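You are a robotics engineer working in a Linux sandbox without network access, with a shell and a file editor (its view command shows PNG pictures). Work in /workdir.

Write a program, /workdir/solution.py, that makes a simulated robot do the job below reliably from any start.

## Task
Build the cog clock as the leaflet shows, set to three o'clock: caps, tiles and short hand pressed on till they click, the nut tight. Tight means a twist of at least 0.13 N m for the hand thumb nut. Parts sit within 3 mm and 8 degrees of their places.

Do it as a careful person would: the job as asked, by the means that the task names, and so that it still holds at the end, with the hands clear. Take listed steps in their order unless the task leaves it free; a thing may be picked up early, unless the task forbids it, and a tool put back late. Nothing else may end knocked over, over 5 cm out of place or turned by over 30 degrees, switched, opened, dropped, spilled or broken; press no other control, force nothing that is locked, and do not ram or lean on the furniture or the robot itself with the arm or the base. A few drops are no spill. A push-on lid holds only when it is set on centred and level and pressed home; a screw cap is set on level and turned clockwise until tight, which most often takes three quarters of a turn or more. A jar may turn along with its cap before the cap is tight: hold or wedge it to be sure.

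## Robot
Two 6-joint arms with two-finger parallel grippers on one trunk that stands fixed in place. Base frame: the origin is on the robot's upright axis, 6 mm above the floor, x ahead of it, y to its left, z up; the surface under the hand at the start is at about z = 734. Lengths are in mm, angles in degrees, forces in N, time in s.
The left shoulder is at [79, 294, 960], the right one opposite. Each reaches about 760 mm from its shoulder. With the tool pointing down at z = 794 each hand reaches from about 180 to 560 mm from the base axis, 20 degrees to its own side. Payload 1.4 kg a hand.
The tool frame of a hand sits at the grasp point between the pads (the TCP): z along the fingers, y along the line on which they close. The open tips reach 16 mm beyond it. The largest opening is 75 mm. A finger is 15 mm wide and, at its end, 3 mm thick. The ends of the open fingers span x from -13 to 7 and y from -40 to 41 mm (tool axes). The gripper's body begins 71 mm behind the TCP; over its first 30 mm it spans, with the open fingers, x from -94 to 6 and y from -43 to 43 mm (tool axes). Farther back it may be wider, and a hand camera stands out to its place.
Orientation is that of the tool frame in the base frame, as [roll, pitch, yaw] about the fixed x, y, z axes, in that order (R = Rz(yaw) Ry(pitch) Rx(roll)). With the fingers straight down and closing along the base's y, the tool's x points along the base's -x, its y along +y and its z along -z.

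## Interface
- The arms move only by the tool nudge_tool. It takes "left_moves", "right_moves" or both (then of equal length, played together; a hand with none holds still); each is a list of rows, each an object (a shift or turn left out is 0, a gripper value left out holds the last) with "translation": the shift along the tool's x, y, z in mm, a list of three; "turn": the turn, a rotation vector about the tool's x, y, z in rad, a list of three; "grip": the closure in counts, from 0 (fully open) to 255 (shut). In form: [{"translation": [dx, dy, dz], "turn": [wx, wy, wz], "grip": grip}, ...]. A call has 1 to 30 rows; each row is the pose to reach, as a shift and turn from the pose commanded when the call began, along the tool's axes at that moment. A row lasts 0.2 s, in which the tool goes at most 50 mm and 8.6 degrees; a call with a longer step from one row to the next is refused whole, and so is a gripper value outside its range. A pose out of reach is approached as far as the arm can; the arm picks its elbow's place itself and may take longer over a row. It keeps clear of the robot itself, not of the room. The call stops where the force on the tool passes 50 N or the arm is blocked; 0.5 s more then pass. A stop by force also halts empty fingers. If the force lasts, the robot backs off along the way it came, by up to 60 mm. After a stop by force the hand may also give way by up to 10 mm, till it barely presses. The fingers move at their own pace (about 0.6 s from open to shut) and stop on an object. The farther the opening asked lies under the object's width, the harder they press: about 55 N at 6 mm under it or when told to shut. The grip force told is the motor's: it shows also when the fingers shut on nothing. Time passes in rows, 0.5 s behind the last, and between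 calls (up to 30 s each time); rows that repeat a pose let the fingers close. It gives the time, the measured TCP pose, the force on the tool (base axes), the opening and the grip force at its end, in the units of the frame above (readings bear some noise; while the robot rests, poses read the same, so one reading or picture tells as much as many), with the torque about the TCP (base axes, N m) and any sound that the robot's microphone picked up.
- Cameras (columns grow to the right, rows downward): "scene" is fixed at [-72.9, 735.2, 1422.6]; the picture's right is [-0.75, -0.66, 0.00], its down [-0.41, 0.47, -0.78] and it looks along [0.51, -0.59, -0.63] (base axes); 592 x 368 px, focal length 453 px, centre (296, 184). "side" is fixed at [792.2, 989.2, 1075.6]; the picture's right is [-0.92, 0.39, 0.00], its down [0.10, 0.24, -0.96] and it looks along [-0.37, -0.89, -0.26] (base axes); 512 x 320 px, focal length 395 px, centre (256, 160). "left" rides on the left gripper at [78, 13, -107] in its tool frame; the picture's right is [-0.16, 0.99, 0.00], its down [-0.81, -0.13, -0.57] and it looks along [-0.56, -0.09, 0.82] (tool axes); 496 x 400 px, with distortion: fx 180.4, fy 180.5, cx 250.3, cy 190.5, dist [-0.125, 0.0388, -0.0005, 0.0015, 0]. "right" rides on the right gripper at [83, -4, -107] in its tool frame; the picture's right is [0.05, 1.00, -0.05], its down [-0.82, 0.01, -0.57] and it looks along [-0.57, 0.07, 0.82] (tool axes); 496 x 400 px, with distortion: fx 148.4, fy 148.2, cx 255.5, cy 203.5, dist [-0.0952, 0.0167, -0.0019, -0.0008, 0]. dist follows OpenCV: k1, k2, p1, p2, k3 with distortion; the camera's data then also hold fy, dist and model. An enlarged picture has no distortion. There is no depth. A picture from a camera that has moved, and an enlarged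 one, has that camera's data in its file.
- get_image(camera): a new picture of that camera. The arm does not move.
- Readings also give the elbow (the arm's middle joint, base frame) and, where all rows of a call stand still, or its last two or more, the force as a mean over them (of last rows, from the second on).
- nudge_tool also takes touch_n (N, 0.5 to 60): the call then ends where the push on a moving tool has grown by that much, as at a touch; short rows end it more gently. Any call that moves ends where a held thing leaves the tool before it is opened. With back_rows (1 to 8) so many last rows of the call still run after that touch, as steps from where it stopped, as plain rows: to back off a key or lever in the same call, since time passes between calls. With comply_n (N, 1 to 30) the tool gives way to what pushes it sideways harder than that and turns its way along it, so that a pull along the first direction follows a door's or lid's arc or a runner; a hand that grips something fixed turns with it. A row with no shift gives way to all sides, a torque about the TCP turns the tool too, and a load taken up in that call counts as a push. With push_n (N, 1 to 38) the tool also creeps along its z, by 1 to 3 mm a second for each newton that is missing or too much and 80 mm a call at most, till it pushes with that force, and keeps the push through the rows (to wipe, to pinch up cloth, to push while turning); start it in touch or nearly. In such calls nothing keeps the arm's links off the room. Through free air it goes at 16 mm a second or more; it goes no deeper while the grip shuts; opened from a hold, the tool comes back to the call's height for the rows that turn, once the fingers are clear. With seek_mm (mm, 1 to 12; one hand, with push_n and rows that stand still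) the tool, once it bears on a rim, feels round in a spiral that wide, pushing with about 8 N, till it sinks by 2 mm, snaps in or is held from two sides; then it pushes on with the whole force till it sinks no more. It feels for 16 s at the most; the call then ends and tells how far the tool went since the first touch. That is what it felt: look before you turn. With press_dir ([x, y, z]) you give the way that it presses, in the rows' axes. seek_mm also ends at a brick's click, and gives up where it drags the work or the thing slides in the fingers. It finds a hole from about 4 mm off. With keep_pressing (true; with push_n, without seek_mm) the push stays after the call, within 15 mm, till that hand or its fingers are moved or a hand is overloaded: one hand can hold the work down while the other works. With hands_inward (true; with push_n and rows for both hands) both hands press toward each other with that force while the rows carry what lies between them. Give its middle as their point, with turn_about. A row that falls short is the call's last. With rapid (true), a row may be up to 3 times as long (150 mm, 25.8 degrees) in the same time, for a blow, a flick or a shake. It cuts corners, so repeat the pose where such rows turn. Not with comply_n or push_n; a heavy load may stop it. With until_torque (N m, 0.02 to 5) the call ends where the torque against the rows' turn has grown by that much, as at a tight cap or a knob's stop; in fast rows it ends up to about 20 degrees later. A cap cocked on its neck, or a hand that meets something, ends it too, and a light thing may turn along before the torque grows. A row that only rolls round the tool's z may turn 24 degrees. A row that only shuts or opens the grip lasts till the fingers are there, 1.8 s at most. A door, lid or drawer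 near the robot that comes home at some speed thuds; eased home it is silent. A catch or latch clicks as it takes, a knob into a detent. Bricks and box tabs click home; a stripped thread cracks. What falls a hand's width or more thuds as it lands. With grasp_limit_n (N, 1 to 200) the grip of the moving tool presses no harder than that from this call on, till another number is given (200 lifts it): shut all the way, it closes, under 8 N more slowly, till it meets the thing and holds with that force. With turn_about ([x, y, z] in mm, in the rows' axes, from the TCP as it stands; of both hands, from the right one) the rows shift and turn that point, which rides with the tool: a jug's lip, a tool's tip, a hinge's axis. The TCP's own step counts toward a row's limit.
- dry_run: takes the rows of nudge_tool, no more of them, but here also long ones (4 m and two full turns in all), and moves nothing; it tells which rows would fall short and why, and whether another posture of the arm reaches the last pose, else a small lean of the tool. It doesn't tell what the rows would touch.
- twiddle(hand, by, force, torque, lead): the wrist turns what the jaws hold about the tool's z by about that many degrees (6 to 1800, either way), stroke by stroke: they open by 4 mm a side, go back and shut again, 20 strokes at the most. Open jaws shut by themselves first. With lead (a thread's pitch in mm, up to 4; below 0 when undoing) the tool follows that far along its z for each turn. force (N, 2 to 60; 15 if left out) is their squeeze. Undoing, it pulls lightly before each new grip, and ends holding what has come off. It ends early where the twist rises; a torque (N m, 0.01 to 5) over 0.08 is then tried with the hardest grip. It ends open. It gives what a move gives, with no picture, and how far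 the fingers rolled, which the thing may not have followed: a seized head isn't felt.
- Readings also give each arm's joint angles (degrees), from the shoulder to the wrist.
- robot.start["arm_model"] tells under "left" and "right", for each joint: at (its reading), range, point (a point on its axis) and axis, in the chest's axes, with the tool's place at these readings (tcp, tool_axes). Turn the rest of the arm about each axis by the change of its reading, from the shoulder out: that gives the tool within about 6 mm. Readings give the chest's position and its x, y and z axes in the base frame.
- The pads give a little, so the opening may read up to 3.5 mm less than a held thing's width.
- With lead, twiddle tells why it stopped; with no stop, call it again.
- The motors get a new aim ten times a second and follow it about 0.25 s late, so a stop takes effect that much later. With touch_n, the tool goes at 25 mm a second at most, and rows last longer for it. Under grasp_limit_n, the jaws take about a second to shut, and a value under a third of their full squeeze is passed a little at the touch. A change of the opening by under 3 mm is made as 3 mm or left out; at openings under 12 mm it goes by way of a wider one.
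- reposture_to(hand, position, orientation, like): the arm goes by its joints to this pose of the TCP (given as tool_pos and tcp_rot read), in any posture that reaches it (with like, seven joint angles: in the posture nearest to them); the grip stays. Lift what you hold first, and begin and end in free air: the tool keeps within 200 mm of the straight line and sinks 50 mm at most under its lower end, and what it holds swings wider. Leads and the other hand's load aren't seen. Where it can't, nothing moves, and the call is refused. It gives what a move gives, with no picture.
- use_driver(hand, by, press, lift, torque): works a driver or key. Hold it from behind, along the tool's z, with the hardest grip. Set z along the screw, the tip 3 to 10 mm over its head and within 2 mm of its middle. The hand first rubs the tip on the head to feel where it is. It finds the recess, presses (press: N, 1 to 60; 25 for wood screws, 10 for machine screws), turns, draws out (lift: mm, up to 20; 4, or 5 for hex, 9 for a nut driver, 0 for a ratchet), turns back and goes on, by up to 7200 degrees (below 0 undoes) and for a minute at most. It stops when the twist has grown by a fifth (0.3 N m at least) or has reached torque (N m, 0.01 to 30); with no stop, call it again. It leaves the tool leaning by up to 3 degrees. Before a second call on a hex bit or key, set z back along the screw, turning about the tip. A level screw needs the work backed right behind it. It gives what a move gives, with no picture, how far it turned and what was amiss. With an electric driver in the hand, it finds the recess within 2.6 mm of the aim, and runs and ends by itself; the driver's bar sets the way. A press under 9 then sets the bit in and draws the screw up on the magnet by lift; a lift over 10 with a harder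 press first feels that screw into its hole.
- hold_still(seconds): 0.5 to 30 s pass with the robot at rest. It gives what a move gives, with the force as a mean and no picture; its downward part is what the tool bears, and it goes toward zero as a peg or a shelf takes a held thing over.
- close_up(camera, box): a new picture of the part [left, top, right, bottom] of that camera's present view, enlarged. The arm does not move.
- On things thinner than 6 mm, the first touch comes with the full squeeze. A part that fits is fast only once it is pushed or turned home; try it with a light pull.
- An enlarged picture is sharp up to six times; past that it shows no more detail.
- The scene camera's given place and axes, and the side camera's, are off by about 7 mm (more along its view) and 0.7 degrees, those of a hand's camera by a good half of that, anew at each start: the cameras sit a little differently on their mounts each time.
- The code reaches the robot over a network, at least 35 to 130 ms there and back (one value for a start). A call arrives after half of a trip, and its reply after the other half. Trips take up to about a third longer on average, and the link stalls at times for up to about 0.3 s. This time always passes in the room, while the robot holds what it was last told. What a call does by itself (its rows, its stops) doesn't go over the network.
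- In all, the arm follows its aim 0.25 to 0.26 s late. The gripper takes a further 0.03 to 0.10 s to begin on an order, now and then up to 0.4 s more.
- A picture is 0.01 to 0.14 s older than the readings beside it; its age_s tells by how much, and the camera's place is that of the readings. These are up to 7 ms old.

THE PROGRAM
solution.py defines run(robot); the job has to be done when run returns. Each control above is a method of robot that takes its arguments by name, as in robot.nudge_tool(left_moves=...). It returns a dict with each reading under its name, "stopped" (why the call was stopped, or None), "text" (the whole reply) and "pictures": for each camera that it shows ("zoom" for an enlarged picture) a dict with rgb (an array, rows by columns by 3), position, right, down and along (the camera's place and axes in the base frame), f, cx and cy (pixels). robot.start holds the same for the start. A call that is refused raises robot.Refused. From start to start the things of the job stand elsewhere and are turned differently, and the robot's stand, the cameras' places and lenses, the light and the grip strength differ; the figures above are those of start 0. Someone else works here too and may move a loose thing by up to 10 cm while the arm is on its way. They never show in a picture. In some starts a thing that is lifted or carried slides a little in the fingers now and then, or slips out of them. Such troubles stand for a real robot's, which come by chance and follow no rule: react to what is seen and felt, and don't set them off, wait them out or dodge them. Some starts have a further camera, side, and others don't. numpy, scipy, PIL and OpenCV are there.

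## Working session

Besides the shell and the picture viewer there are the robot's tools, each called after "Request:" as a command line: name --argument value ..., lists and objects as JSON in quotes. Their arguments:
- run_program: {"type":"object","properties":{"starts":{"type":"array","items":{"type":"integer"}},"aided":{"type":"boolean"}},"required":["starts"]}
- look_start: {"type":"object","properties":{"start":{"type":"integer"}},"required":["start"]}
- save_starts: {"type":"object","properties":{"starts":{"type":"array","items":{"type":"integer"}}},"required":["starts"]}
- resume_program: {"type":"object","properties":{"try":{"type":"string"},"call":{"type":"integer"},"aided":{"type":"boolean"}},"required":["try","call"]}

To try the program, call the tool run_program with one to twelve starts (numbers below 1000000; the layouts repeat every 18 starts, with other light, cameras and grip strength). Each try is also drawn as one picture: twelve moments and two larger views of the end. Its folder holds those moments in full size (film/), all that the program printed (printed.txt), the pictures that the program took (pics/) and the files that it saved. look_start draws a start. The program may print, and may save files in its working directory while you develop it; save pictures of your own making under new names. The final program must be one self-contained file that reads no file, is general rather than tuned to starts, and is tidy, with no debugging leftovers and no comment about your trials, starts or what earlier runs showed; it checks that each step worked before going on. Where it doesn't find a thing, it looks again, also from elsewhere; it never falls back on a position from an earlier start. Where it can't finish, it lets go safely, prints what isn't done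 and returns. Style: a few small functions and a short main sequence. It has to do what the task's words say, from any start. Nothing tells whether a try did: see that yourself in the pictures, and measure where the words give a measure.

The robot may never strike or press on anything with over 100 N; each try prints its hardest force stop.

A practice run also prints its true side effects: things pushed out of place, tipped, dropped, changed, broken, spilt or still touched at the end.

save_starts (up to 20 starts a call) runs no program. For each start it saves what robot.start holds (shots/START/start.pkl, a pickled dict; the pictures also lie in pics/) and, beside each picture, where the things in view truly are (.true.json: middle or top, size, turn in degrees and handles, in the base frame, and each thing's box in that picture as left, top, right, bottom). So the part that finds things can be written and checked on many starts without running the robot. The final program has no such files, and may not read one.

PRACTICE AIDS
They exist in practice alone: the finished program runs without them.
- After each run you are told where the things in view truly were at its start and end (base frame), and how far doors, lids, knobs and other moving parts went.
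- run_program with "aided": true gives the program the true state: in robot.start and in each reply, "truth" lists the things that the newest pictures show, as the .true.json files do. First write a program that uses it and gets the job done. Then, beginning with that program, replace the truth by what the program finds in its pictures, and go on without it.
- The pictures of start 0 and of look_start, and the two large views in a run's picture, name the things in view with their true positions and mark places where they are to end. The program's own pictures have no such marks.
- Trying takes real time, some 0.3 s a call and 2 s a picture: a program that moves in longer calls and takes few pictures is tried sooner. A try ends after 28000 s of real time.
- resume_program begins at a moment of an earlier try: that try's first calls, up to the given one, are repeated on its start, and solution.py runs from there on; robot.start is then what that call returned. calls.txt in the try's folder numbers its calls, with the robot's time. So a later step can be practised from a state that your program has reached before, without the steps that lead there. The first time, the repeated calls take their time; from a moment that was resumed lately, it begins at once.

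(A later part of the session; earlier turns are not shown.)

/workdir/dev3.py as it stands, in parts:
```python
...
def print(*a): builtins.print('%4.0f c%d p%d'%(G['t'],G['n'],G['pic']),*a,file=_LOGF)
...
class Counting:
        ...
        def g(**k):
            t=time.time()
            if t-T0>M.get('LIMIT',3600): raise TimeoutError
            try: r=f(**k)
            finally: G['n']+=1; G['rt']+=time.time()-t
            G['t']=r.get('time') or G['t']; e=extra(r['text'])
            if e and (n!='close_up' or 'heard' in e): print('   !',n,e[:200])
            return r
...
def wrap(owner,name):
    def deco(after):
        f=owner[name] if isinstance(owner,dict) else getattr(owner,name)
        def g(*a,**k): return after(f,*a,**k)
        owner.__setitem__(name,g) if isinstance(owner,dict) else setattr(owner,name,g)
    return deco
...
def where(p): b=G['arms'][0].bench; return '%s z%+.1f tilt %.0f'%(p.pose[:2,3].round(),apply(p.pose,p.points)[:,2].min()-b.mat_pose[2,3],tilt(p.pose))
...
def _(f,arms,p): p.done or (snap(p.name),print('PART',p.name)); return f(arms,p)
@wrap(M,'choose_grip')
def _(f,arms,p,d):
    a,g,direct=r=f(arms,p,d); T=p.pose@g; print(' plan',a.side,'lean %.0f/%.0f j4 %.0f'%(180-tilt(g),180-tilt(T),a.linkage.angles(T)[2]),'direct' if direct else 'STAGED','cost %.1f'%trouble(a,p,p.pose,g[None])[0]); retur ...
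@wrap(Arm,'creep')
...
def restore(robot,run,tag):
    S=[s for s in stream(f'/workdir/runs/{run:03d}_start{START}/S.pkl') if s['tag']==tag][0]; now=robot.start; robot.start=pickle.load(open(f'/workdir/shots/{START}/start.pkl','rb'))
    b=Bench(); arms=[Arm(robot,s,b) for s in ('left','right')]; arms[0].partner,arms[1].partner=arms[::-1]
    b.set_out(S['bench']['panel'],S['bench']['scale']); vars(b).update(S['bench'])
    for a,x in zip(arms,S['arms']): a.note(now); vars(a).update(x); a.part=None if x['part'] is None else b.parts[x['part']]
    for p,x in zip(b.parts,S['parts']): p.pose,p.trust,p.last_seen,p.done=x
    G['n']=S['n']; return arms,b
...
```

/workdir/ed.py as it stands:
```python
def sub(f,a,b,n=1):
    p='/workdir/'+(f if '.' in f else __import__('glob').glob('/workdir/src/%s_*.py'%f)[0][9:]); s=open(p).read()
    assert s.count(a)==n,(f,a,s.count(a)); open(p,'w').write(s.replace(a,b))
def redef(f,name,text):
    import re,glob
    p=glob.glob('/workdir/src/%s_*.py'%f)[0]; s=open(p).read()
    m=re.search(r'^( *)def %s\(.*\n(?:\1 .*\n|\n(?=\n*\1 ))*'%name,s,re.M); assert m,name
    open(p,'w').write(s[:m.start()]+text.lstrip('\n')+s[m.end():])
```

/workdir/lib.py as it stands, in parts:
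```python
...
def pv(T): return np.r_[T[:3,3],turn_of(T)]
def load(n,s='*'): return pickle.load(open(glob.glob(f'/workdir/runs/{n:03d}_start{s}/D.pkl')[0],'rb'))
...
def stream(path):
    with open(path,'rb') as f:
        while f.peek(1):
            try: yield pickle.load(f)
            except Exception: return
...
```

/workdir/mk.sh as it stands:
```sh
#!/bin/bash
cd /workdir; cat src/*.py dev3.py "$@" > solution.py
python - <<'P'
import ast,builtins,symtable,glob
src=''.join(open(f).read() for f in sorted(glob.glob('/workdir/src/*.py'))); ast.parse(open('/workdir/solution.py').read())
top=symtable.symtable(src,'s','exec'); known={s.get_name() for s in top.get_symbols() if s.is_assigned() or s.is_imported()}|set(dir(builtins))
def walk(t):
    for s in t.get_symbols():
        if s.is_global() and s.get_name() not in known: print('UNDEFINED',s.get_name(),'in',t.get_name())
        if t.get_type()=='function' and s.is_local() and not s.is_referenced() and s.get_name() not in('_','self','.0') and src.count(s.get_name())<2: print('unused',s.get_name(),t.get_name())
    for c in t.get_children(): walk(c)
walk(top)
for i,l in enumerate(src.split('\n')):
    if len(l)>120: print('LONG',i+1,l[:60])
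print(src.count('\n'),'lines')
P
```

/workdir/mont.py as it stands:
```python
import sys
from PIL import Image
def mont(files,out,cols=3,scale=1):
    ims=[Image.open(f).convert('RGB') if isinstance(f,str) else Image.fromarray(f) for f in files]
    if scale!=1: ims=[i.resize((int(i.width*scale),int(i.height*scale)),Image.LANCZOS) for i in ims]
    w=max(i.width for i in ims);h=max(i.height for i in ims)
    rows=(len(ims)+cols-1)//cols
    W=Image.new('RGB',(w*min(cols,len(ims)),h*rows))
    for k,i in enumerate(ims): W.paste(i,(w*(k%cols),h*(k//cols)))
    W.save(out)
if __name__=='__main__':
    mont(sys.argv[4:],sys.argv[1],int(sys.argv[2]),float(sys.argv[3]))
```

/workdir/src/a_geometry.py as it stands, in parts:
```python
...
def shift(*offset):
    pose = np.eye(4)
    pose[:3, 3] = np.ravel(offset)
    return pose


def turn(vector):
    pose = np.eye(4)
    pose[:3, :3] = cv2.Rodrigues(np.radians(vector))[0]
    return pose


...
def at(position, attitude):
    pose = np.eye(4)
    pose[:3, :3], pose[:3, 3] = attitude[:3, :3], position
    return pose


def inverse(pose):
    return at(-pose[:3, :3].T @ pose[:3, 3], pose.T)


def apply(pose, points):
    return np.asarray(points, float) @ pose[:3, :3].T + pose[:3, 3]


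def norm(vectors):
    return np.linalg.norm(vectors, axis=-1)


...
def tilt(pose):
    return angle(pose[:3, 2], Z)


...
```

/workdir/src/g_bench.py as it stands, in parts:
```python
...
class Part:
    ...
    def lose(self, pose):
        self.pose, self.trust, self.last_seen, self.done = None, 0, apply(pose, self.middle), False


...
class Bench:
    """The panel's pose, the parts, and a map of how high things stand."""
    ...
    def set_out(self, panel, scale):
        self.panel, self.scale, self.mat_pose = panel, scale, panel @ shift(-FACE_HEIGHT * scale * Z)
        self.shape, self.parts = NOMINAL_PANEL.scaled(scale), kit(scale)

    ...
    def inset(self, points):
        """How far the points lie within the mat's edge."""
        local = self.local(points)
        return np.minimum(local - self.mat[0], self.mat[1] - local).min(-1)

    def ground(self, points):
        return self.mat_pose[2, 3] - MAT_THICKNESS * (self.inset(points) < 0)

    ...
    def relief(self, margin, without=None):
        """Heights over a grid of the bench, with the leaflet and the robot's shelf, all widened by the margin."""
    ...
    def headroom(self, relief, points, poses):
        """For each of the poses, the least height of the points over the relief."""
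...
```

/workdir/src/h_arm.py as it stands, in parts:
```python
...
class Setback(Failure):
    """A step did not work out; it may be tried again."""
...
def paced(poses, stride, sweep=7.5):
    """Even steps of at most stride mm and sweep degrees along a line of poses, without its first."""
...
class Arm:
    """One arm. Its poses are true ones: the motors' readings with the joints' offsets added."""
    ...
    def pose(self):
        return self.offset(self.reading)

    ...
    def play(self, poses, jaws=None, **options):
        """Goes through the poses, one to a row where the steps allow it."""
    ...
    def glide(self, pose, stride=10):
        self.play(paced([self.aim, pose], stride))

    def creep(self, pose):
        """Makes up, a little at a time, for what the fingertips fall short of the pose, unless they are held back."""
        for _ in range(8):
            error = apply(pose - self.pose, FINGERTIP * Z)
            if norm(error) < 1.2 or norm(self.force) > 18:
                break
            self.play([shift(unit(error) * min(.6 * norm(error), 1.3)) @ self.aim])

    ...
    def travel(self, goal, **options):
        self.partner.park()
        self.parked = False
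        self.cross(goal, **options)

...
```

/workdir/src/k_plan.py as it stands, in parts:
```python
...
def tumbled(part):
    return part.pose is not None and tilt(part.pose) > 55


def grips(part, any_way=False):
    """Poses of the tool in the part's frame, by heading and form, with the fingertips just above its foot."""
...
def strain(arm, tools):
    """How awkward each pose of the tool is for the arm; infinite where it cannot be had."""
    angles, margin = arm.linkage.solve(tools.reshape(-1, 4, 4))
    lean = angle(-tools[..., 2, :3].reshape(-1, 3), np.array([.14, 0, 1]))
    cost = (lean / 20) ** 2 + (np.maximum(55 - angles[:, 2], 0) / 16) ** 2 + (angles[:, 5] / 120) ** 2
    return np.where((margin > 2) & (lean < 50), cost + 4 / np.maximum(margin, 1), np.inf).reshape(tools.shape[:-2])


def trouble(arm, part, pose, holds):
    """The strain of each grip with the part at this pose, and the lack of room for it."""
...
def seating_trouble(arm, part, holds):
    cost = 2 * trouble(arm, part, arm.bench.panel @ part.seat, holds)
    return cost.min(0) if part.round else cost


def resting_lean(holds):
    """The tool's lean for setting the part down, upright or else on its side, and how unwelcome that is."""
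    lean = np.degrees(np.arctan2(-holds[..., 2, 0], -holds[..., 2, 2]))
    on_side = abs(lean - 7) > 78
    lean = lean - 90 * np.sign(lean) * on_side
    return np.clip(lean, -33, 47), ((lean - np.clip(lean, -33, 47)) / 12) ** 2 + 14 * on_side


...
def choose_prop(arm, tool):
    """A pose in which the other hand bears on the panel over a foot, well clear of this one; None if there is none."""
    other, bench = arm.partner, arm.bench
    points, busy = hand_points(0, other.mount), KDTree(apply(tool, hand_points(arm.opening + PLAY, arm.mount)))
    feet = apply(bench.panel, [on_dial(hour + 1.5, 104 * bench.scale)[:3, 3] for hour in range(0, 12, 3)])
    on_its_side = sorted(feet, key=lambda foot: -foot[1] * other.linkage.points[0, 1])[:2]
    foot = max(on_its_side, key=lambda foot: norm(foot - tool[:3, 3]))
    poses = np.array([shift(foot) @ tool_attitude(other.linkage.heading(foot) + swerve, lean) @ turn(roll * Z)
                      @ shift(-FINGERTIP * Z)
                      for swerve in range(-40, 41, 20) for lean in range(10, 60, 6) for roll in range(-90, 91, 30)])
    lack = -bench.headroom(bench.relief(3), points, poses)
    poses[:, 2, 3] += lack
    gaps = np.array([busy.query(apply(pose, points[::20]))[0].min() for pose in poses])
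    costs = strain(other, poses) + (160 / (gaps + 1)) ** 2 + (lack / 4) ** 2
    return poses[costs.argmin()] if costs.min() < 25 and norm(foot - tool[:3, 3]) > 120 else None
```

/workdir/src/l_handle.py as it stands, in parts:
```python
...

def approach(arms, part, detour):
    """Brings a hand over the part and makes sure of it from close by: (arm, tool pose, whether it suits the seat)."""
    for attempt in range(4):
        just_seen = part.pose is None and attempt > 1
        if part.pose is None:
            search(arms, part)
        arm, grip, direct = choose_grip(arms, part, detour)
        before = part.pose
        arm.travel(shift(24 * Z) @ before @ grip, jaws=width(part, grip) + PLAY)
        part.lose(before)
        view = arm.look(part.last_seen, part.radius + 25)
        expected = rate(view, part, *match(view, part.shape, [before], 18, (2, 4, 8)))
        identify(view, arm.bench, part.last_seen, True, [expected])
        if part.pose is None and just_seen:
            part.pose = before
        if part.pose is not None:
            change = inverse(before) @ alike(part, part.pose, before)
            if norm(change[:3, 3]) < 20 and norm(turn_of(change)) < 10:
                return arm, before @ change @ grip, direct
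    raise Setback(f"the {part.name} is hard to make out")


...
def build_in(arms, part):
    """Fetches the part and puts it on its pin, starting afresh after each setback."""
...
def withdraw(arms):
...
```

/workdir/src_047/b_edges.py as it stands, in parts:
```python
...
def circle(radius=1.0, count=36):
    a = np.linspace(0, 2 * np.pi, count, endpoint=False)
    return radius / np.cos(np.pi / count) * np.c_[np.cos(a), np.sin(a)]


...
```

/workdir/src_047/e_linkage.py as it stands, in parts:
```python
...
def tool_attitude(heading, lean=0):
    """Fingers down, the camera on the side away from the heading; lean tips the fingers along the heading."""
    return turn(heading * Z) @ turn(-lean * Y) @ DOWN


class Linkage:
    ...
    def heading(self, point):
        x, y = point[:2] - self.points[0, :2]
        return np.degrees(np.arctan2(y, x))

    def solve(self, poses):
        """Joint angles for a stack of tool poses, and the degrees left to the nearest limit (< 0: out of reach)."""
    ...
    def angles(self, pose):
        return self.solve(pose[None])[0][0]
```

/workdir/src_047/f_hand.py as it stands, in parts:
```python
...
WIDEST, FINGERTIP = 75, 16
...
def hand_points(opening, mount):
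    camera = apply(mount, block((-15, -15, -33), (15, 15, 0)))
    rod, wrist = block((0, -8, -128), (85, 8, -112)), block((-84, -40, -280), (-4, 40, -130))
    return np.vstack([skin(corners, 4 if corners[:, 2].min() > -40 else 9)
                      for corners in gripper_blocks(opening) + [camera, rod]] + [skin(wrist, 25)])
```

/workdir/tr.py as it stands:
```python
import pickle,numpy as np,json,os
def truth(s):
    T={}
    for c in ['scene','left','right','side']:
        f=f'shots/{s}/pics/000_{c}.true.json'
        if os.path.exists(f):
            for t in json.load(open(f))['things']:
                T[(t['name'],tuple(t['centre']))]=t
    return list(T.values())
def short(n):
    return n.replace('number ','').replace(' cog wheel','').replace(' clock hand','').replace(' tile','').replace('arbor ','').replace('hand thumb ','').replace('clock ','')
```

```bash
cd /workdir && cat > an60.py <<'P'
from lib import *
import sys
class R:
    Refused=Exception
def state(run,start,tag,shot=None):
    S=[s for s in stream(f'/workdir/runs/{run:03d}_start{start}/S.pkl') if s['tag']==tag][0]
    robot=R(); robot.start=pickle.load(open(f'/workdir/shots/{start if shot is None else shot}/start.pkl','rb'))
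    b=Bench(); arms=[Arm(robot,s,b) for s in ('left','right')]; arms[0].partner,arms[1].partner=arms[::-1]
    b.set_out(S['bench']['panel'],S['bench']['scale']); vars(b).update(S['bench'])
    for a,x in zip(arms,S['arms']): vars(a).update(x); a.part=None if x['part'] is None else b.parts[x['part']]
    for p,x in zip(b.parts,S['parts']): p.pose,p.trust,p.last_seen,p.done=x
    return arms,b
if __name__=='__main__':
  for run,start in((55,90),(32,0)):
    arms,b=state(run,start,'long hand'); a=arms[0]; p=b.parts[14]
    print(run,start,'mount',pv(a.mount),'part',pv(p.pose),'mat z',b.mat_pose[2,3])
    G=grips(p); T=p.pose@G; st=strain(a,T); pts=hand_points(30,a.mount)
    for i,j in np.argwhere(st<np.inf):
        t=T[i,j]; h=[b.headroom(b.relief(m,p),pts,t[None])[0] for m in(-3,1.5,6)]
        ang,mg=a.linkage.solve(t[None])
        print(' head %.0f lean %.0f strain %.1f'%(np.degrees(np.arctan2(t[1,2],t[0,2])),180-tilt(t),st[i,j]),np.array(h),ang[0].round(),'cam',apply(inverse(b.panel)@t@a.mount,(0,0,0)).round())
P
python an60.py
```

```text
55 90 mount [  83.55    3.99 -109.83  -28.23  -28.74   97.27] part [ 719.3   170.73  735.35    0.14   -0.4  -112.03] mat z 746.288815040118
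 head -37 lean 50 strain 5.6 [ -4.79 -31.88 -32.5 ] [  6.  79.  40.  15.  67. -21.] cam [-89.  99. -15.]
 head -37 lean 55 strain 5.8 [-23.43 -45.59 -45.86] [  6.  75.  52.   2.  65. -19.] cam [-90.  98. -28.]
 head -22 lean 45 strain 5.1 [-19.48 -20.4  -21.74] [ 9. 80. 36. 19. 81. -9.] cam [-56.  79.  -3.]
 head -22 lean 50 strain 4.7 [-34.89 -35.52 -36.15] [ 9. 74. 51.  5. 80. -8.] cam [-57.  77. -15.]
 head -22 lean 55 strain 5.7 [-50.76 -50.76 -50.76] [ 9. 71. 61. -7. 79. -8.] cam [-58.  76. -28.]
 head -7 lean 45 strain 4.7 [-37.19 -37.19 -52.67] [12. 78. 39. 18. 93.  3.] cam [-20.  67.  -2.]
 head -7 lean 50 strain 4.6 [-50.17 -51.6  -67.  ] [12. 73. 53.  4. 94.  3.] cam [-21.  65. -15.]
 head -7 lean 55 strain 5.7 [-63.42 -65.29 -80.17] [12. 70. 62. -8. 94.  3.] cam [-21.  64. -28.]
 head 8 lean 45 strain 6.6 [-47.9  -49.05 -49.25] [ 14.  83.  29.  25. 105.  16.] cam [17. 65. -2.]
 head 8 lean 50 strain 4.9 [-61.39 -62.59 -63.23] [ 15.  76.  47.   9. 107.  15.] cam [ 18.  62. -15.]
 head 8 lean 55 strain 5.7 [-75.01 -76.26 -76.26] [ 15.  73.  57.  -3. 109.  14.] cam [ 18.  61. -28.]
 head 23 lean 50 strain 9.9 [-31.98 -37.47 -37.47] [ 17.  86.  24.  27. 119.  28.] cam [ 56.  70. -15.]
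 head 23 lean 55 strain 6.5 [-47.73 -53.17 -53.17] [ 18.  79.  42.  11. 122.  26.] cam [ 56.  69. -28.]
32 0 mount [ 70.69  13.69 -97.02 -25.78 -30.06  96.29] part [ 719.19  172.33  734.06    0.09   -0.17 -112.01] mat z 744.990494647943
 head -37 lean 50 strain 5.5 [ -2.16  -4.23 -14.48] [  6.  79.  40.  15.  67. -21.] cam [-85. 119. -13.]
 head -37 lean 55 strain 5.8 [-13.65 -23.02 -27.59] [  6.  75.  52.   2.  65. -19.] cam [-85. 118. -24.]
 head -22 lean 45 strain 5.1 [-18.42 -18.42 -18.42] [ 9. 80. 36. 20. 81. -9.] cam [-57. 101.  -2.]
 head -22 lean 50 strain 4.6 [-29.87 -29.87 -29.87] [ 9. 74. 51.  5. 80. -9.] cam [-58.  98. -13.]
 head -22 lean 55 strain 5.7 [-41.36 -41.36 -41.36] [ 9. 71. 61. -7. 79. -8.] cam [-58.  97. -24.]
 head -7 lean 45 strain 4.7 [-33.27 -34.74 -36.21] [12. 78. 39. 18. 93.  3.] cam [-26.  87.  -2.]
 head -7 lean 50 strain 4.6 [-46.14 -46.9  -49.07] [12. 73. 53.  4. 94.  3.] cam [-27.  85. -13.]
 head -7 lean 55 strain 5.7 [-59.06 -59.1  -62.18] [12. 71. 63. -8. 94.  3.] cam [-27.  84. -24.]
 head 8 lean 45 strain 6.6 [-44.39 -46.77 -47.67] [ 14.  83.  29.  25. 105.  16.] cam [ 7. 82. -2.]
 head 8 lean 50 strain 4.9 [-58.47 -60.2  -61.18] [ 15.  76.  47.   9. 107.  15.] cam [  7.  80. -13.]
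 head 8 lean 55 strain 5.7 [-72.63 -73.71 -74.75] [ 15.  73.  57.  -3. 109.  14.] cam [  7.  79. -24.]
 head 23 lean 50 strain 9.5 [-29.73 -29.73 -42.89] [ 17.  86.  25.  27. 119.  28.] cam [ 41.  84. -13.]
 head 23 lean 55 strain 6.4 [-42.87 -43.91 -54.84] [ 18.  79.  42.  11. 122.  26.] cam [ 41.  83. -24.]
```

```bash
cd /workdir && cat > an61.py <<'P'
from an60 import *
Ms=[]
for f in glob.glob('runs/0[3-5]*/S.pkl'):
    for s in stream(f):
        Ms.append(s['arms'][0]['mount']); break
Ms=np.unique(np.array(Ms).round(4),axis=0); P=np.array([pv(m) for m in Ms]); print(len(P),P.mean(0),P.std(0),P.min(0),P.max(0),sep='\n')
arms,b=state(55,90,'long hand'); a=arms[0]; p=b.parts[14]
rel=b.relief(1.5,p)
def grip(heading,lean,roll=0):
    x=min(lean/8-1,4); rise=p.collar+(5-x)*np.sin(np.radians(lean))+1.5
    return shift(p.pose[:3,3]+rise*Z)@tool_attitude(heading,lean)@turn(roll*Z)@shift(-x,0,-FINGERTIP)
pts=hand_points(30,a.mount)
for roll in (0,10,-10):
  print('roll',roll)
  for h in range(-60,1,4):
    row=''
    for l in range(36,56,2):
        T=grip(h,l,roll); ang,m=a.linkage.solve(T[None]); row+=' %5s/%-4s'%(('%.0f'%b.headroom(rel,pts,T[None])[0],'%.0f'%ang[0,2]) if m[0]>0 else ('',''))
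    print('%4d'%h,row)
P
python an61.py
```

```text
67
[  82.05    9.8  -106.41  -28.99  -31.35   92.5 ]
[4.46 3.78 4.28 3.06 2.55 3.75]
[  70.69   -4.77 -114.4   -35.44  -37.2    84.33]
[ 91.26  17.15 -94.38 -22.05 -26.05  99.  ]
roll 0
 -60       /          /          /          /          /          /          /          /          /          /    
 -56       /          /          /          /          /          /          /          /          /          /    
 -52       /          /          /          /          /          /          /          /          /          /    
 -48       /          /          /          /          /          /          /          /        -9/22     -14/32  
 -44       /          /          /          /          /          /          /        -4/25      -9/34     -14/40  
 -40       /          /          /          /          /          /         1/25      -4/35      -9/41     -14/46  
 -36       /          /          /          /          /          /       -26/33     -32/41     -37/46     -42/50  
 -32       /          /          /          /          /       -21/30     -26/38     -32/45     -37/49     -42/54  
 -28       /          /          /          /       -16/22     -21/35     -26/42     -32/48     -37/52     -42/56  
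 -24       /          /          /          /       -16/28     -21/38     -26/44     -32/50     -37/54     -42/58  
 -20       /          /          /          /       -18/31     -24/40     -29/46     -35/51     -41/56     -47/59  
 -16       /          /          /          /       -18/33     -24/41     -35/47     -42/52     -48/56     -54/60  
 -12       /          /          /          /       -34/34     -39/42     -44/48     -49/53     -55/57     -60/60  
  -8       /          /          /          /       -34/33     -39/41     -44/47     -49/52     -55/57     -60/60  
  -4       /          /          /          /       -49/32     -55/41     -60/47     -66/52     -71/56     -77/60  
   0       /          /          /          /       -49/30     -55/39     -60/45     -66/50     -71/55     -77/59  
roll 10
 -60       /          /          /          /          /          /          /          /          /          /    
 -56       /          /          /          /          /          /          /          /          /          /    
 -52       /          /          /          /          /          /          /          /          /       -14/30  
 -48       /          /          /          /          /          /          /        -4/24      -9/33     -14/39  
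 -44       /          /          /          /          /          /         1/25      -4/35      -9/41     -14/46  
 -40       /          /          /          /          /         2/22       1/34      -4/40      -9/46     -14/50  
 -36       /          /          /          /          /         2/31       1/39      -4/45      -9/49     -14/53  
 -32       /          /          /          /         1/24      -7/35     -11/42     -17/48     -22/52     -28/56  
 -28       /          /          /          /       -16/29     -21/38     -26/45     -32/50     -37/54     -42/58  
 -24       /          /          /          /       -16/32     -21/41     -26/47     -32/52     -37/56     -42/59  
 -20       /          /          /          /       -16/34     -21/42     -26/48     -32/53     -37/57     -42/60  
 -16       /          /          /          /       -16/35     -22/42     -28/48     -34/53     -40/57     -46/61  
 -12       /          /          /          /       -18/34     -23/42     -29/48     -35/53     -41/57     -46/61  
  -8       /          /          /          /       -27/33     -32/41     -37/47     -42/52     -48/57     -54/60  
  -4       /          /          /          /       -34/31     -39/40     -44/46     -49/51     -55/55     -60/59  
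   0       /          /          /          /       -42/27     -47/37     -53/44     -58/49     -64/54     -69/58  
roll -10
 -60       /          /          /          /          /          /          /          /          /          /    
 -56       /          /          /          /          /          /          /          /          /          /    
 -52       /          /          /          /          /          /          /          /          /          /    
 -48       /          /          /          /          /          /          /          /          /          /    
 -44       /          /          /          /          /          /          /          /        -7/27     -12/35  
 -40       /          /          /          /          /          /          /       -29/28     -35/36     -40/42  
 -36       /          /          /          /          /          /       -24/28     -29/36     -35/43     -40/47  
 -32       /          /          /          /          /       -19/24     -24/35     -29/42     -35/47     -40/51  
 -28       /          /          /          /          /       -20/31     -26/40     -32/45     -38/50     -44/54  
 -24       /          /          /          /       -16/24     -22/36     -27/43     -33/48     -39/53     -44/57  
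 -20       /          /          /          /       -32/29     -37/39     -42/45     -47/50     -52/55     -57/59  
 -16       /          /          /          /       -32/32     -37/41     -42/47     -47/52     -52/56     -57/60  
 -12       /          /          /          /       -47/34     -53/42     -58/48     -63/53     -69/57     -74/61  
  -8       /          /          /          /       -47/35     -53/42     -58/48     -63/53     -69/57     -74/61  
  -4       /          /          /          /       -47/34     -52/42     -58/48     -63/53     -69/57     -74/61  
   0       /          /          /          /       -46/33     -52/41     -57/47     -63/52     -68/56     -74/60  
```

```bash
cd /workdir && for r in 032 037 042 047 055; do for f in runs/${r}_start*/log.txt; do awk -v f=$f '/PART/{part=$5" "$6" "$7} / plan /{c=$NF+0; if(c>7){print f,part,$1,$5,$7,$8,$9,$10,$NF; n=3} else n=0} /Trying again/{if(n>0) print "      ->",$0; n=0}' $f; done; done | grep -v 055_start90 | cut -c1-150 | head -90
```

```text
runs/032_start0/log.txt long hand  708 left 50/50 j4 40 STAGED 10.3
      ->  725 c499 p217 Trying again: the fingers have missed the long hand.
runs/032_start0/log.txt long hand  729 left 50/50 j4 33 STAGED 34.7
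runs/032_start38/log.txt short hand  729 right 10/10 j4 73 STAGED 11.3
runs/032_start38/log.txt nut   856 right 25/25 j4 101 direct 7.5
      -> 1164 c845 p309 Trying again: the nut is not yet down tight.
runs/032_start50/log.txt cap at 8 414 left 25/25 j4 50 direct 7.9
runs/032_start50/log.txt cap at 12 444 right 25/25 j4 49 STAGED 9.4
runs/032_start50/log.txt long hand  789 right 40/40 j4 47 STAGED 9.0
runs/037_start54/log.txt long hand  868 left 50/50 j4 41 STAGED 9.7
runs/037_start56/log.txt short hand  842 right 10/10 j4 73 STAGED 7.7
runs/037_start60/log.txt cap at 12 491 left 70/22 j4 133 STAGED 9.0
runs/037_start60/log.txt long hand  854 right 25/25 j4 46 STAGED 7.6
runs/037_start68/log.txt long hand  788 right 40/40 j4 48 STAGED 7.7
      ->  806 c515 p217 Trying again: the long hand is not in the fingers.
runs/042_start82/log.txt cap at 8 393 left 15/15 j4 49 direct 16.2
      ->  418 c298 p154 Trying again: the fingers have missed the cap at 8.
runs/042_start86/log.txt cap at 4 407 left 25/25 j4 45 direct 7.8
runs/042_start88/log.txt cap at 4 925 right 155/21 j4 80 STAGED 16.0
runs/042_start88/log.txt cap at 4 1128 left 10/7 j4 124 direct 24.0
      -> 1145 c790 p581 Trying again: the fingers have missed the cap at 4.
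runs/042_start88/log.txt cap at 4 1766 left 10/10 j4 133 direct 15.5
runs/047_start54/log.txt long hand  910 left 50/50 j4 41 STAGED 10.2
runs/047_start56/log.txt short hand  871 right 10/10 j4 73 STAGED 9.8
runs/047_start78/log.txt long hand  921 right 25/25 j4 45 STAGED 7.1
runs/047_start79/log.txt tile XII  624 left 15/21 j4 85 direct 7.1
runs/047_start84/log.txt tile VI  655 right 5/5 j4 105 direct 7.8
      ->  685 c450 p207 Trying again: the panel was not to be seen at its place.
runs/047_start84/log.txt long hand  1063 left 30/40 j4 42 direct 13.5
runs/047_start84/log.txt long hand  1075 left 10/10 j4 41 direct 11.6
      -> 1079 c662 p291 Trying again: the long hand is hard to make out.
runs/047_start85/log.txt cap at 8 488 left 5/5 j4 91 direct 38.4
      ->  510 c351 p176 Trying again: the fingers have missed the cap at 8.
runs/047_start85/log.txt cap at 8 524 left 10/10 j4 89 direct 42.3
      ->  537 c365 p182 Trying again: the fingers have missed the cap at 8.
runs/047_start85/log.txt cap at 8 540 right 45/45 j4 103 direct 44.2
runs/047_start86/log.txt cap at 4 367 left 25/25 j4 45 direct 7.3
runs/047_start86/log.txt tile XII  676 left 130/40 j4 36 STAGED 19.7
runs/047_start86/log.txt long hand  856 right 40/40 j4 47 STAGED 10.9
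runs/055_start100/log.txt cap at 8 391 right 10/10 j4 135 direct 9.1
runs/055_start104/log.txt long hand  760 right 40/40 j4 45 STAGED 12.5
      ->  818 c505 p238 Trying again: the fingers have missed the long hand.
      ->  857 c532 p247 Trying again: the fingers have missed the long hand.
      ->  873 c541 p250 Trying again: the fingers have missed the long hand.
      ->  890 c551 p253 Trying again: the fingers have missed the long hand.
      ->  908 c561 p256 Trying again: the fingers have missed the long hand.
      ->  924 c570 p259 Trying again: the fingers have missed the long hand.
      ->  942 c580 p262 Trying again: the fingers have missed the long hand.
      ->  958 c589 p265 Trying again: the fingers have missed the long hand.
      ->  975 c599 p268 Trying again: the fingers have missed the long hand.
      ->  993 c610 p271 Trying again: the fingers have missed the long hand.
      -> 1009 c619 p274 Trying again: the fingers have missed the long hand.
runs/055_start91/log.txt cap at 4 363 left 25/25 j4 53 direct 9.3
runs/055_start92/log.txt short hand  719 right 10/10 j4 74 STAGED 9.0
runs/055_start92/log.txt nut   839 right 25/25 j4 101 direct 8.6
runs/055_start95/log.txt tile XII  577 right 60/23 j4 130 STAGED 7.1
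```

```bash
cd /workdir && cp -r src src_055 && cat > e60.py <<'P'
from ed import *
redef('k','choose_grip','''def lying(bench, part):
    """The part's pose, raised where it was seen a little below the ground."""
    points = apply(part.pose, part.points)
    return shift(np.clip((bench.ground(points) - points[:, 2]).max(), 0, 6) * Z) @ part.pose


def choose_grip(arms, part, detour):
    """The best arm and grip, whether the part can go to its seat without a new grip, and the trouble of taking it."""
    holds, plans, pose = grips(part, tumbled(part)), [], lying(arms[0].bench, part)
    seatings = [np.array(99.) if tumbled(part) else seating_trouble(arm, part, holds) for arm in arms]
    by_stages = min(seating.min() for seating in seatings) + detour + resting_lean(holds)[1]
    off_centre = np.maximum(((holds[..., :3, 3] - part.middle) * holds[..., :3, 0]).sum(-1) - 1, 0)
    for arm, seating in zip(arms, seatings):
        direct = (seating < by_stages) & (not tumbled(part))
        taking = trouble(arm, part, pose, holds) + (off_centre / 5) ** 2
        for missed in part.missed:
            taking += 8 * np.exp(4 * (((pose @ holds) * missed)[..., :3, :3].sum((-1, -2)) - 3))
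        costs = taking + np.where(direct, seating, by_stages)
        best = np.unravel_index(costs.argmin(), costs.shape)
        plans.append((costs[best], arm, holds[best], direct[best], taking[best]))
    return min(plans, key=lambda plan: plan[0])[1:]


def touches(arm, point):
    """Poses of the tool with its shut fingertips resting on a point."""
    poses = np.array([shift(point) @ tool_attitude(arm.linkage.heading(point) + swerve, lean) @ turn(roll * Z)
                      @ shift(-FINGERTIP * Z)
                      for swerve in range(-40, 41, 20) for lean in range(10, 60, 6) for roll in range(-90, 91, 30)])
    poses[:, 2, 3] = point[2] - (poses[:, 2, :3] @ hand_points(0, arm.mount).T).min(1)
    return poses


def choose_drag(arm, part):
    """The best way to draw the part to where it is easier to take: (trouble, first pose of the tool, shift)."""
    bench, holds, pose = arm.bench, grips(part, tumbled(part)), lying(arm.bench, part)
    top = np.r_[apply(pose, part.middle)[:2], apply(pose, part.points)[:, 2].max()]
    relief, hand, tools = bench.relief(6, part), hand_points(0, arm.mount), touches(arm, top)
    tools, plans = tools[strain(arm, tools) < np.inf], [(np.inf, None, None)]
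    for step in np.vstack([circle(30, 12), circle(70, 12)]) @ bench.mat_pose[:3, :2].T if len(tools) else []:
        way = np.array([shift(share * step) for share in np.linspace(0, 1, 5)])
        on_a_level = abs(bench.headroom(relief, part.points, way[2:] @ pose)).max() < 5
        if on_a_level and bench.inset(top + step) > min(bench.inset(top) - 1, 20):
            lack = np.maximum(-np.min([bench.headroom(relief, hand, place @ tools) for place in way], 0), 0)
            costs = strain(arm, way[:, None] @ tools).max(0) / 2 + (lack / 2) ** 2
            taking = trouble(arm, part, way[-1] @ pose, holds).min()
            plans.append((costs.min() + taking, tools[costs.argmin()], step))
    return min(plans, key=lambda plan: plan[0])
''')
sub('k','''    poses = np.array([shift(foot) @ tool_attitude(other.linkage.heading(foot) + swerve, lean) @ turn(roll * Z)
                      @ shift(-FINGERTIP * Z)
                      for swerve in range(-40, 41, 20) for lean in range(10, 60, 6) for roll in range(-90, 91, 30)])
''','''    poses = np.array([shift(foot) @ tool_attitude(other.linkage.heading(foot) + swerve, lean) @ turn(roll * Z)
                      @ shift(-FINGERTIP * Z)
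                      for swerve in range(-40, 41, 20) for lean in range(10, 60, 6) for roll in range(-90, 91, 30)])
''')
sub('l','''def approach(arms''','''def drag_clear(arms, part, taking):
    """Draws a part that is hard to get at along under the shut fingertips, where that helps."""
    arm = min(arms, key=lambda arm: norm(part.pose[:3, 3] - arm.linkage.points[0]))
    cost, tool, step = choose_drag(arm, part)
    if cost < taking - 4:
        arm.travel(shift(16 * Z) @ tool, jaws=0)
        arm.glide(shift(2 * Z) @ tool, 4)
        arm.creep(shift(2 * Z) @ tool)
        arm.play(paced([shift(offset) @ arm.aim for offset in (0 * Z, -6 * Z, step - 6 * Z, step + 20 * Z)], 4))
        part.lose(shift(step) @ part.pose)
        part.missed.clear()
    elif taking == np.inf:
        part.lose(part.pose)
        raise Setback(f"the {part.name} is out of reach")


def approach(arms''')
sub('l','''        arm, grip, direct = choose_grip(arms, part, detour)
''','''        arm, grip, direct, taking = choose_grip(arms, part, detour)
        if taking > 14:
            drag_clear(arms, part, taking)
        if part.pose is None:
            continue
''')
sub('dev3.py','a,g,direct=r=f(arms,p,d); T=p.pose@g;','a,g,direct,c=r=f(arms,p,d); T=p.pose@g;')
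sub('dev3.py',"'cost %.1f'%trouble(a,p,p.pose,g[None])[0]); return r","""'cost %.1f'%c); return r
@wrap(M,'choose_drag')
def _(f,a,p):
    c,T,s=r=f(a,p); print(' DRAG',a.side,'%.1f'%c,s,T is not None and (round(180-tilt(T)),a.linkage.angles(T))); return r""")
P
python e60.py && ./mk.sh && cat > an62.py <<'P'
from an60 import *
import time
for run,start in((55,90),(32,0)):
  for mx in (None,(91,10,-96),(80,-5,-114)):
    arms,b=state(run,start,'long hand'); a=arms[0]; p=b.parts[14]
    if mx: a.mount=at(mx,a.mount)
    t=time.time(); r=choose_grip(arms,p,4); t1=time.time(); c,T,s=choose_drag(a,p); print(run,mx,'taking %.1f'%r[3],'drag %.1f'%c,s,180-tilt(T),a.linkage.angles(T),'tip',apply(T,16*Z)-p.pose[:3,3],'%.1f %.1f'%(t1-t,time.time()-t1))
    p.pose=shift(s)@p.pose; r=choose_grip(arms,p,4); print('    then %.1f'%r[3],180-tilt(r[1]),a.linkage.angles(p.pose@r[1]))
P
python an62.py
```

```text
1763 lines
55 None taking 59.7 drag 7.5 [-3.66 72.38  0.  ] 40.000000000136566 [ 10.94  75.72  43.62  22.38 102.6   75.46] tip [-0.02  0.02 10.36] 0.6 0.9
    then 5.3 45.000000000114596 [  2.08  74.98  45.61  15.86  75.89 -14.24]
55 (91, 10, -96) taking 55.5 drag 18.8 [-3.66 72.38  0.  ] 40.000000000136566 [ 10.94  75.72  43.62  22.38 102.6   75.46] tip [-0.02  0.02 10.36] 0.6 1.0
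    then 16.6 45.000000000114596 [  2.08  74.98  45.61  15.86  75.89 -14.24]
55 (80, -5, -114) taking 42.8 drag 7.5 [-3.66 72.38  0.  ] 40.000000000136566 [ 10.94  75.72  43.62  22.38 102.6   75.46] tip [-0.02  0.02 10.36] 0.6 0.9
    then 5.3 45.000000000114596 [  2.08  74.98  45.61  15.86  75.89 -14.24]
32 None taking 10.3 drag 7.5 [-3.63 72.38  0.  ] 40.000000000136566 [ 11.12  75.59  44.14  21.99  77.4  -75.46] tip [-0.01  0.01 10.34] 0.5 0.8
    then 5.3 45.000000000114596 [  1.97  75.1   45.52  16.01  75.93 -14.41]
32 (91, 10, -96) taking 51.5 drag 16.0 [-3.63 72.38  0.  ] 40.000000000136566 [ 11.12  75.59  44.14  21.99  77.4  -75.46] tip [-0.01  0.01 10.34] 0.6 1.0
    then 13.9 45.000000000114596 [  1.97  75.1   45.52  16.01  75.93 -14.41]
32 (80, -5, -114) taking 38.6 drag 7.5 [-3.63 72.38  0.  ] 40.000000000136595 [ 10.82  75.58  44.16  21.98 102.6   75.46] tip [-0.01  0.01 10.34] 0.6 1.0
    then 5.3 45.000000000114596 [  1.97  75.1   45.52  16.01  75.93 -14.41]
```

```bash
cd /workdir && cat > t35.py <<'P'
@wrap(Arm,'play')
def _(f,s,poses,*a,**k):
    f(s,poses,*a,**k)
    if sys._getframe(2).f_code.co_name=='drag_clear' or sys._getframe(3).f_code.co_name=='drag_clear': print('   tip',apply(s.pose,16*Z),'F',s.force)
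def main(robot):
    arms,b=restore(robot,55,'long hand')
    build_in(arms,b.parts[14])
    withdraw(arms)
P
./mk.sh t35.py
```

```text
1763 lines
```

Request:
resume_program --try "055_start90" --call 497

```text
start 90: the program ran to its end; ended at 1494 s after 695 calls; force stops 0; side effects: none; picture: runs/057_start90/film.png
truly, at the start (base frame, mm): copper cog wheel middle [356.0, 362.0, 751.0], turned 98.0 degrees; silver cog wheel middle [398.0, 511.0, 751.0], turned 24.0 degrees; teal cog wheel middle [601.0, 396.0, 751.0], turned 64.0 degrees; gold cog wheel middle [353.0, 183.0, 751.0], turned -18.0 degrees; red cog wheel middle [336.0, 463.0, 751.0], turned 99.0 degrees; blue cog wheel middle [609.0, 528.0, 751.0], turned -113.0 degrees; long clock hand middle [700.0, 146.0, 738.0], turned -111.0 degrees; arbor cap middle [568.0, -163.0, 751.0], turned 42.0 degrees; arbor cap middle [373.0, -29.0, 751.0], turned -169.0 degrees; arbor cap middle [450.0, -207.0, 751.0], turned -81.0 degrees; number twelve tile middle [516.0, 4.0, 750.0], turned -74.0 degrees; number three tile middle [380.0, -74.0, 750.0], turned 6.0 degrees; number six tile middle [347.0, 65.0, 744.0], turned -94.0 degrees; number nine tile middle [533.0, -199.0, 750.0], turned 155.0 degrees; short clock hand middle [415.0, -123.0, 750.0], turned 162.0 degrees; hand thumb nut middle [531.0, -45.0, 750.0], turned -170.0 degrees
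truly, at the end (base frame, mm): copper cog wheel middle [654.0, 258.0, 778.0], turned 94.0 degrees; silver cog wheel middle [674.0, 175.0, 778.0], turned -11.0 degrees; teal cog wheel middle [592.0, 199.0, 780.0], turned 58.0 degrees; gold cog wheel middle [688.0, 222.0, 790.0], turned -22.0 degrees; red cog wheel middle [606.0, 247.0, 792.0], turned 72.0 degrees; blue cog wheel middle [626.0, 164.0, 792.0], turned -148.0 degrees; long clock hand middle [700.0, 146.0, 738.0], turned -111.0 degrees; arbor cap middle [688.0, 222.0, 802.0], turned 111.0 degrees; arbor cap middle [606.0, 247.0, 804.0], turned -124.0 degrees; arbor cap middle [626.0, 163.0, 804.0], turned -15.0 degrees; number twelve tile middle [734.0, 233.0, 774.0], turned -76.0 degrees; number three tile middle [662.0, 116.0, 776.0], turned -76.0 degrees; number six tile middle [545.0, 188.0, 779.0], turned -77.0 degrees; number nine tile middle [617.0, 305.0, 777.0], turned -77.0 degrees; short clock hand middle [645.0, 190.0, 816.0], turned -76.0 degrees; hand thumb nut middle [531.0, -45.0, 750.0], turned -170.0 degrees
```

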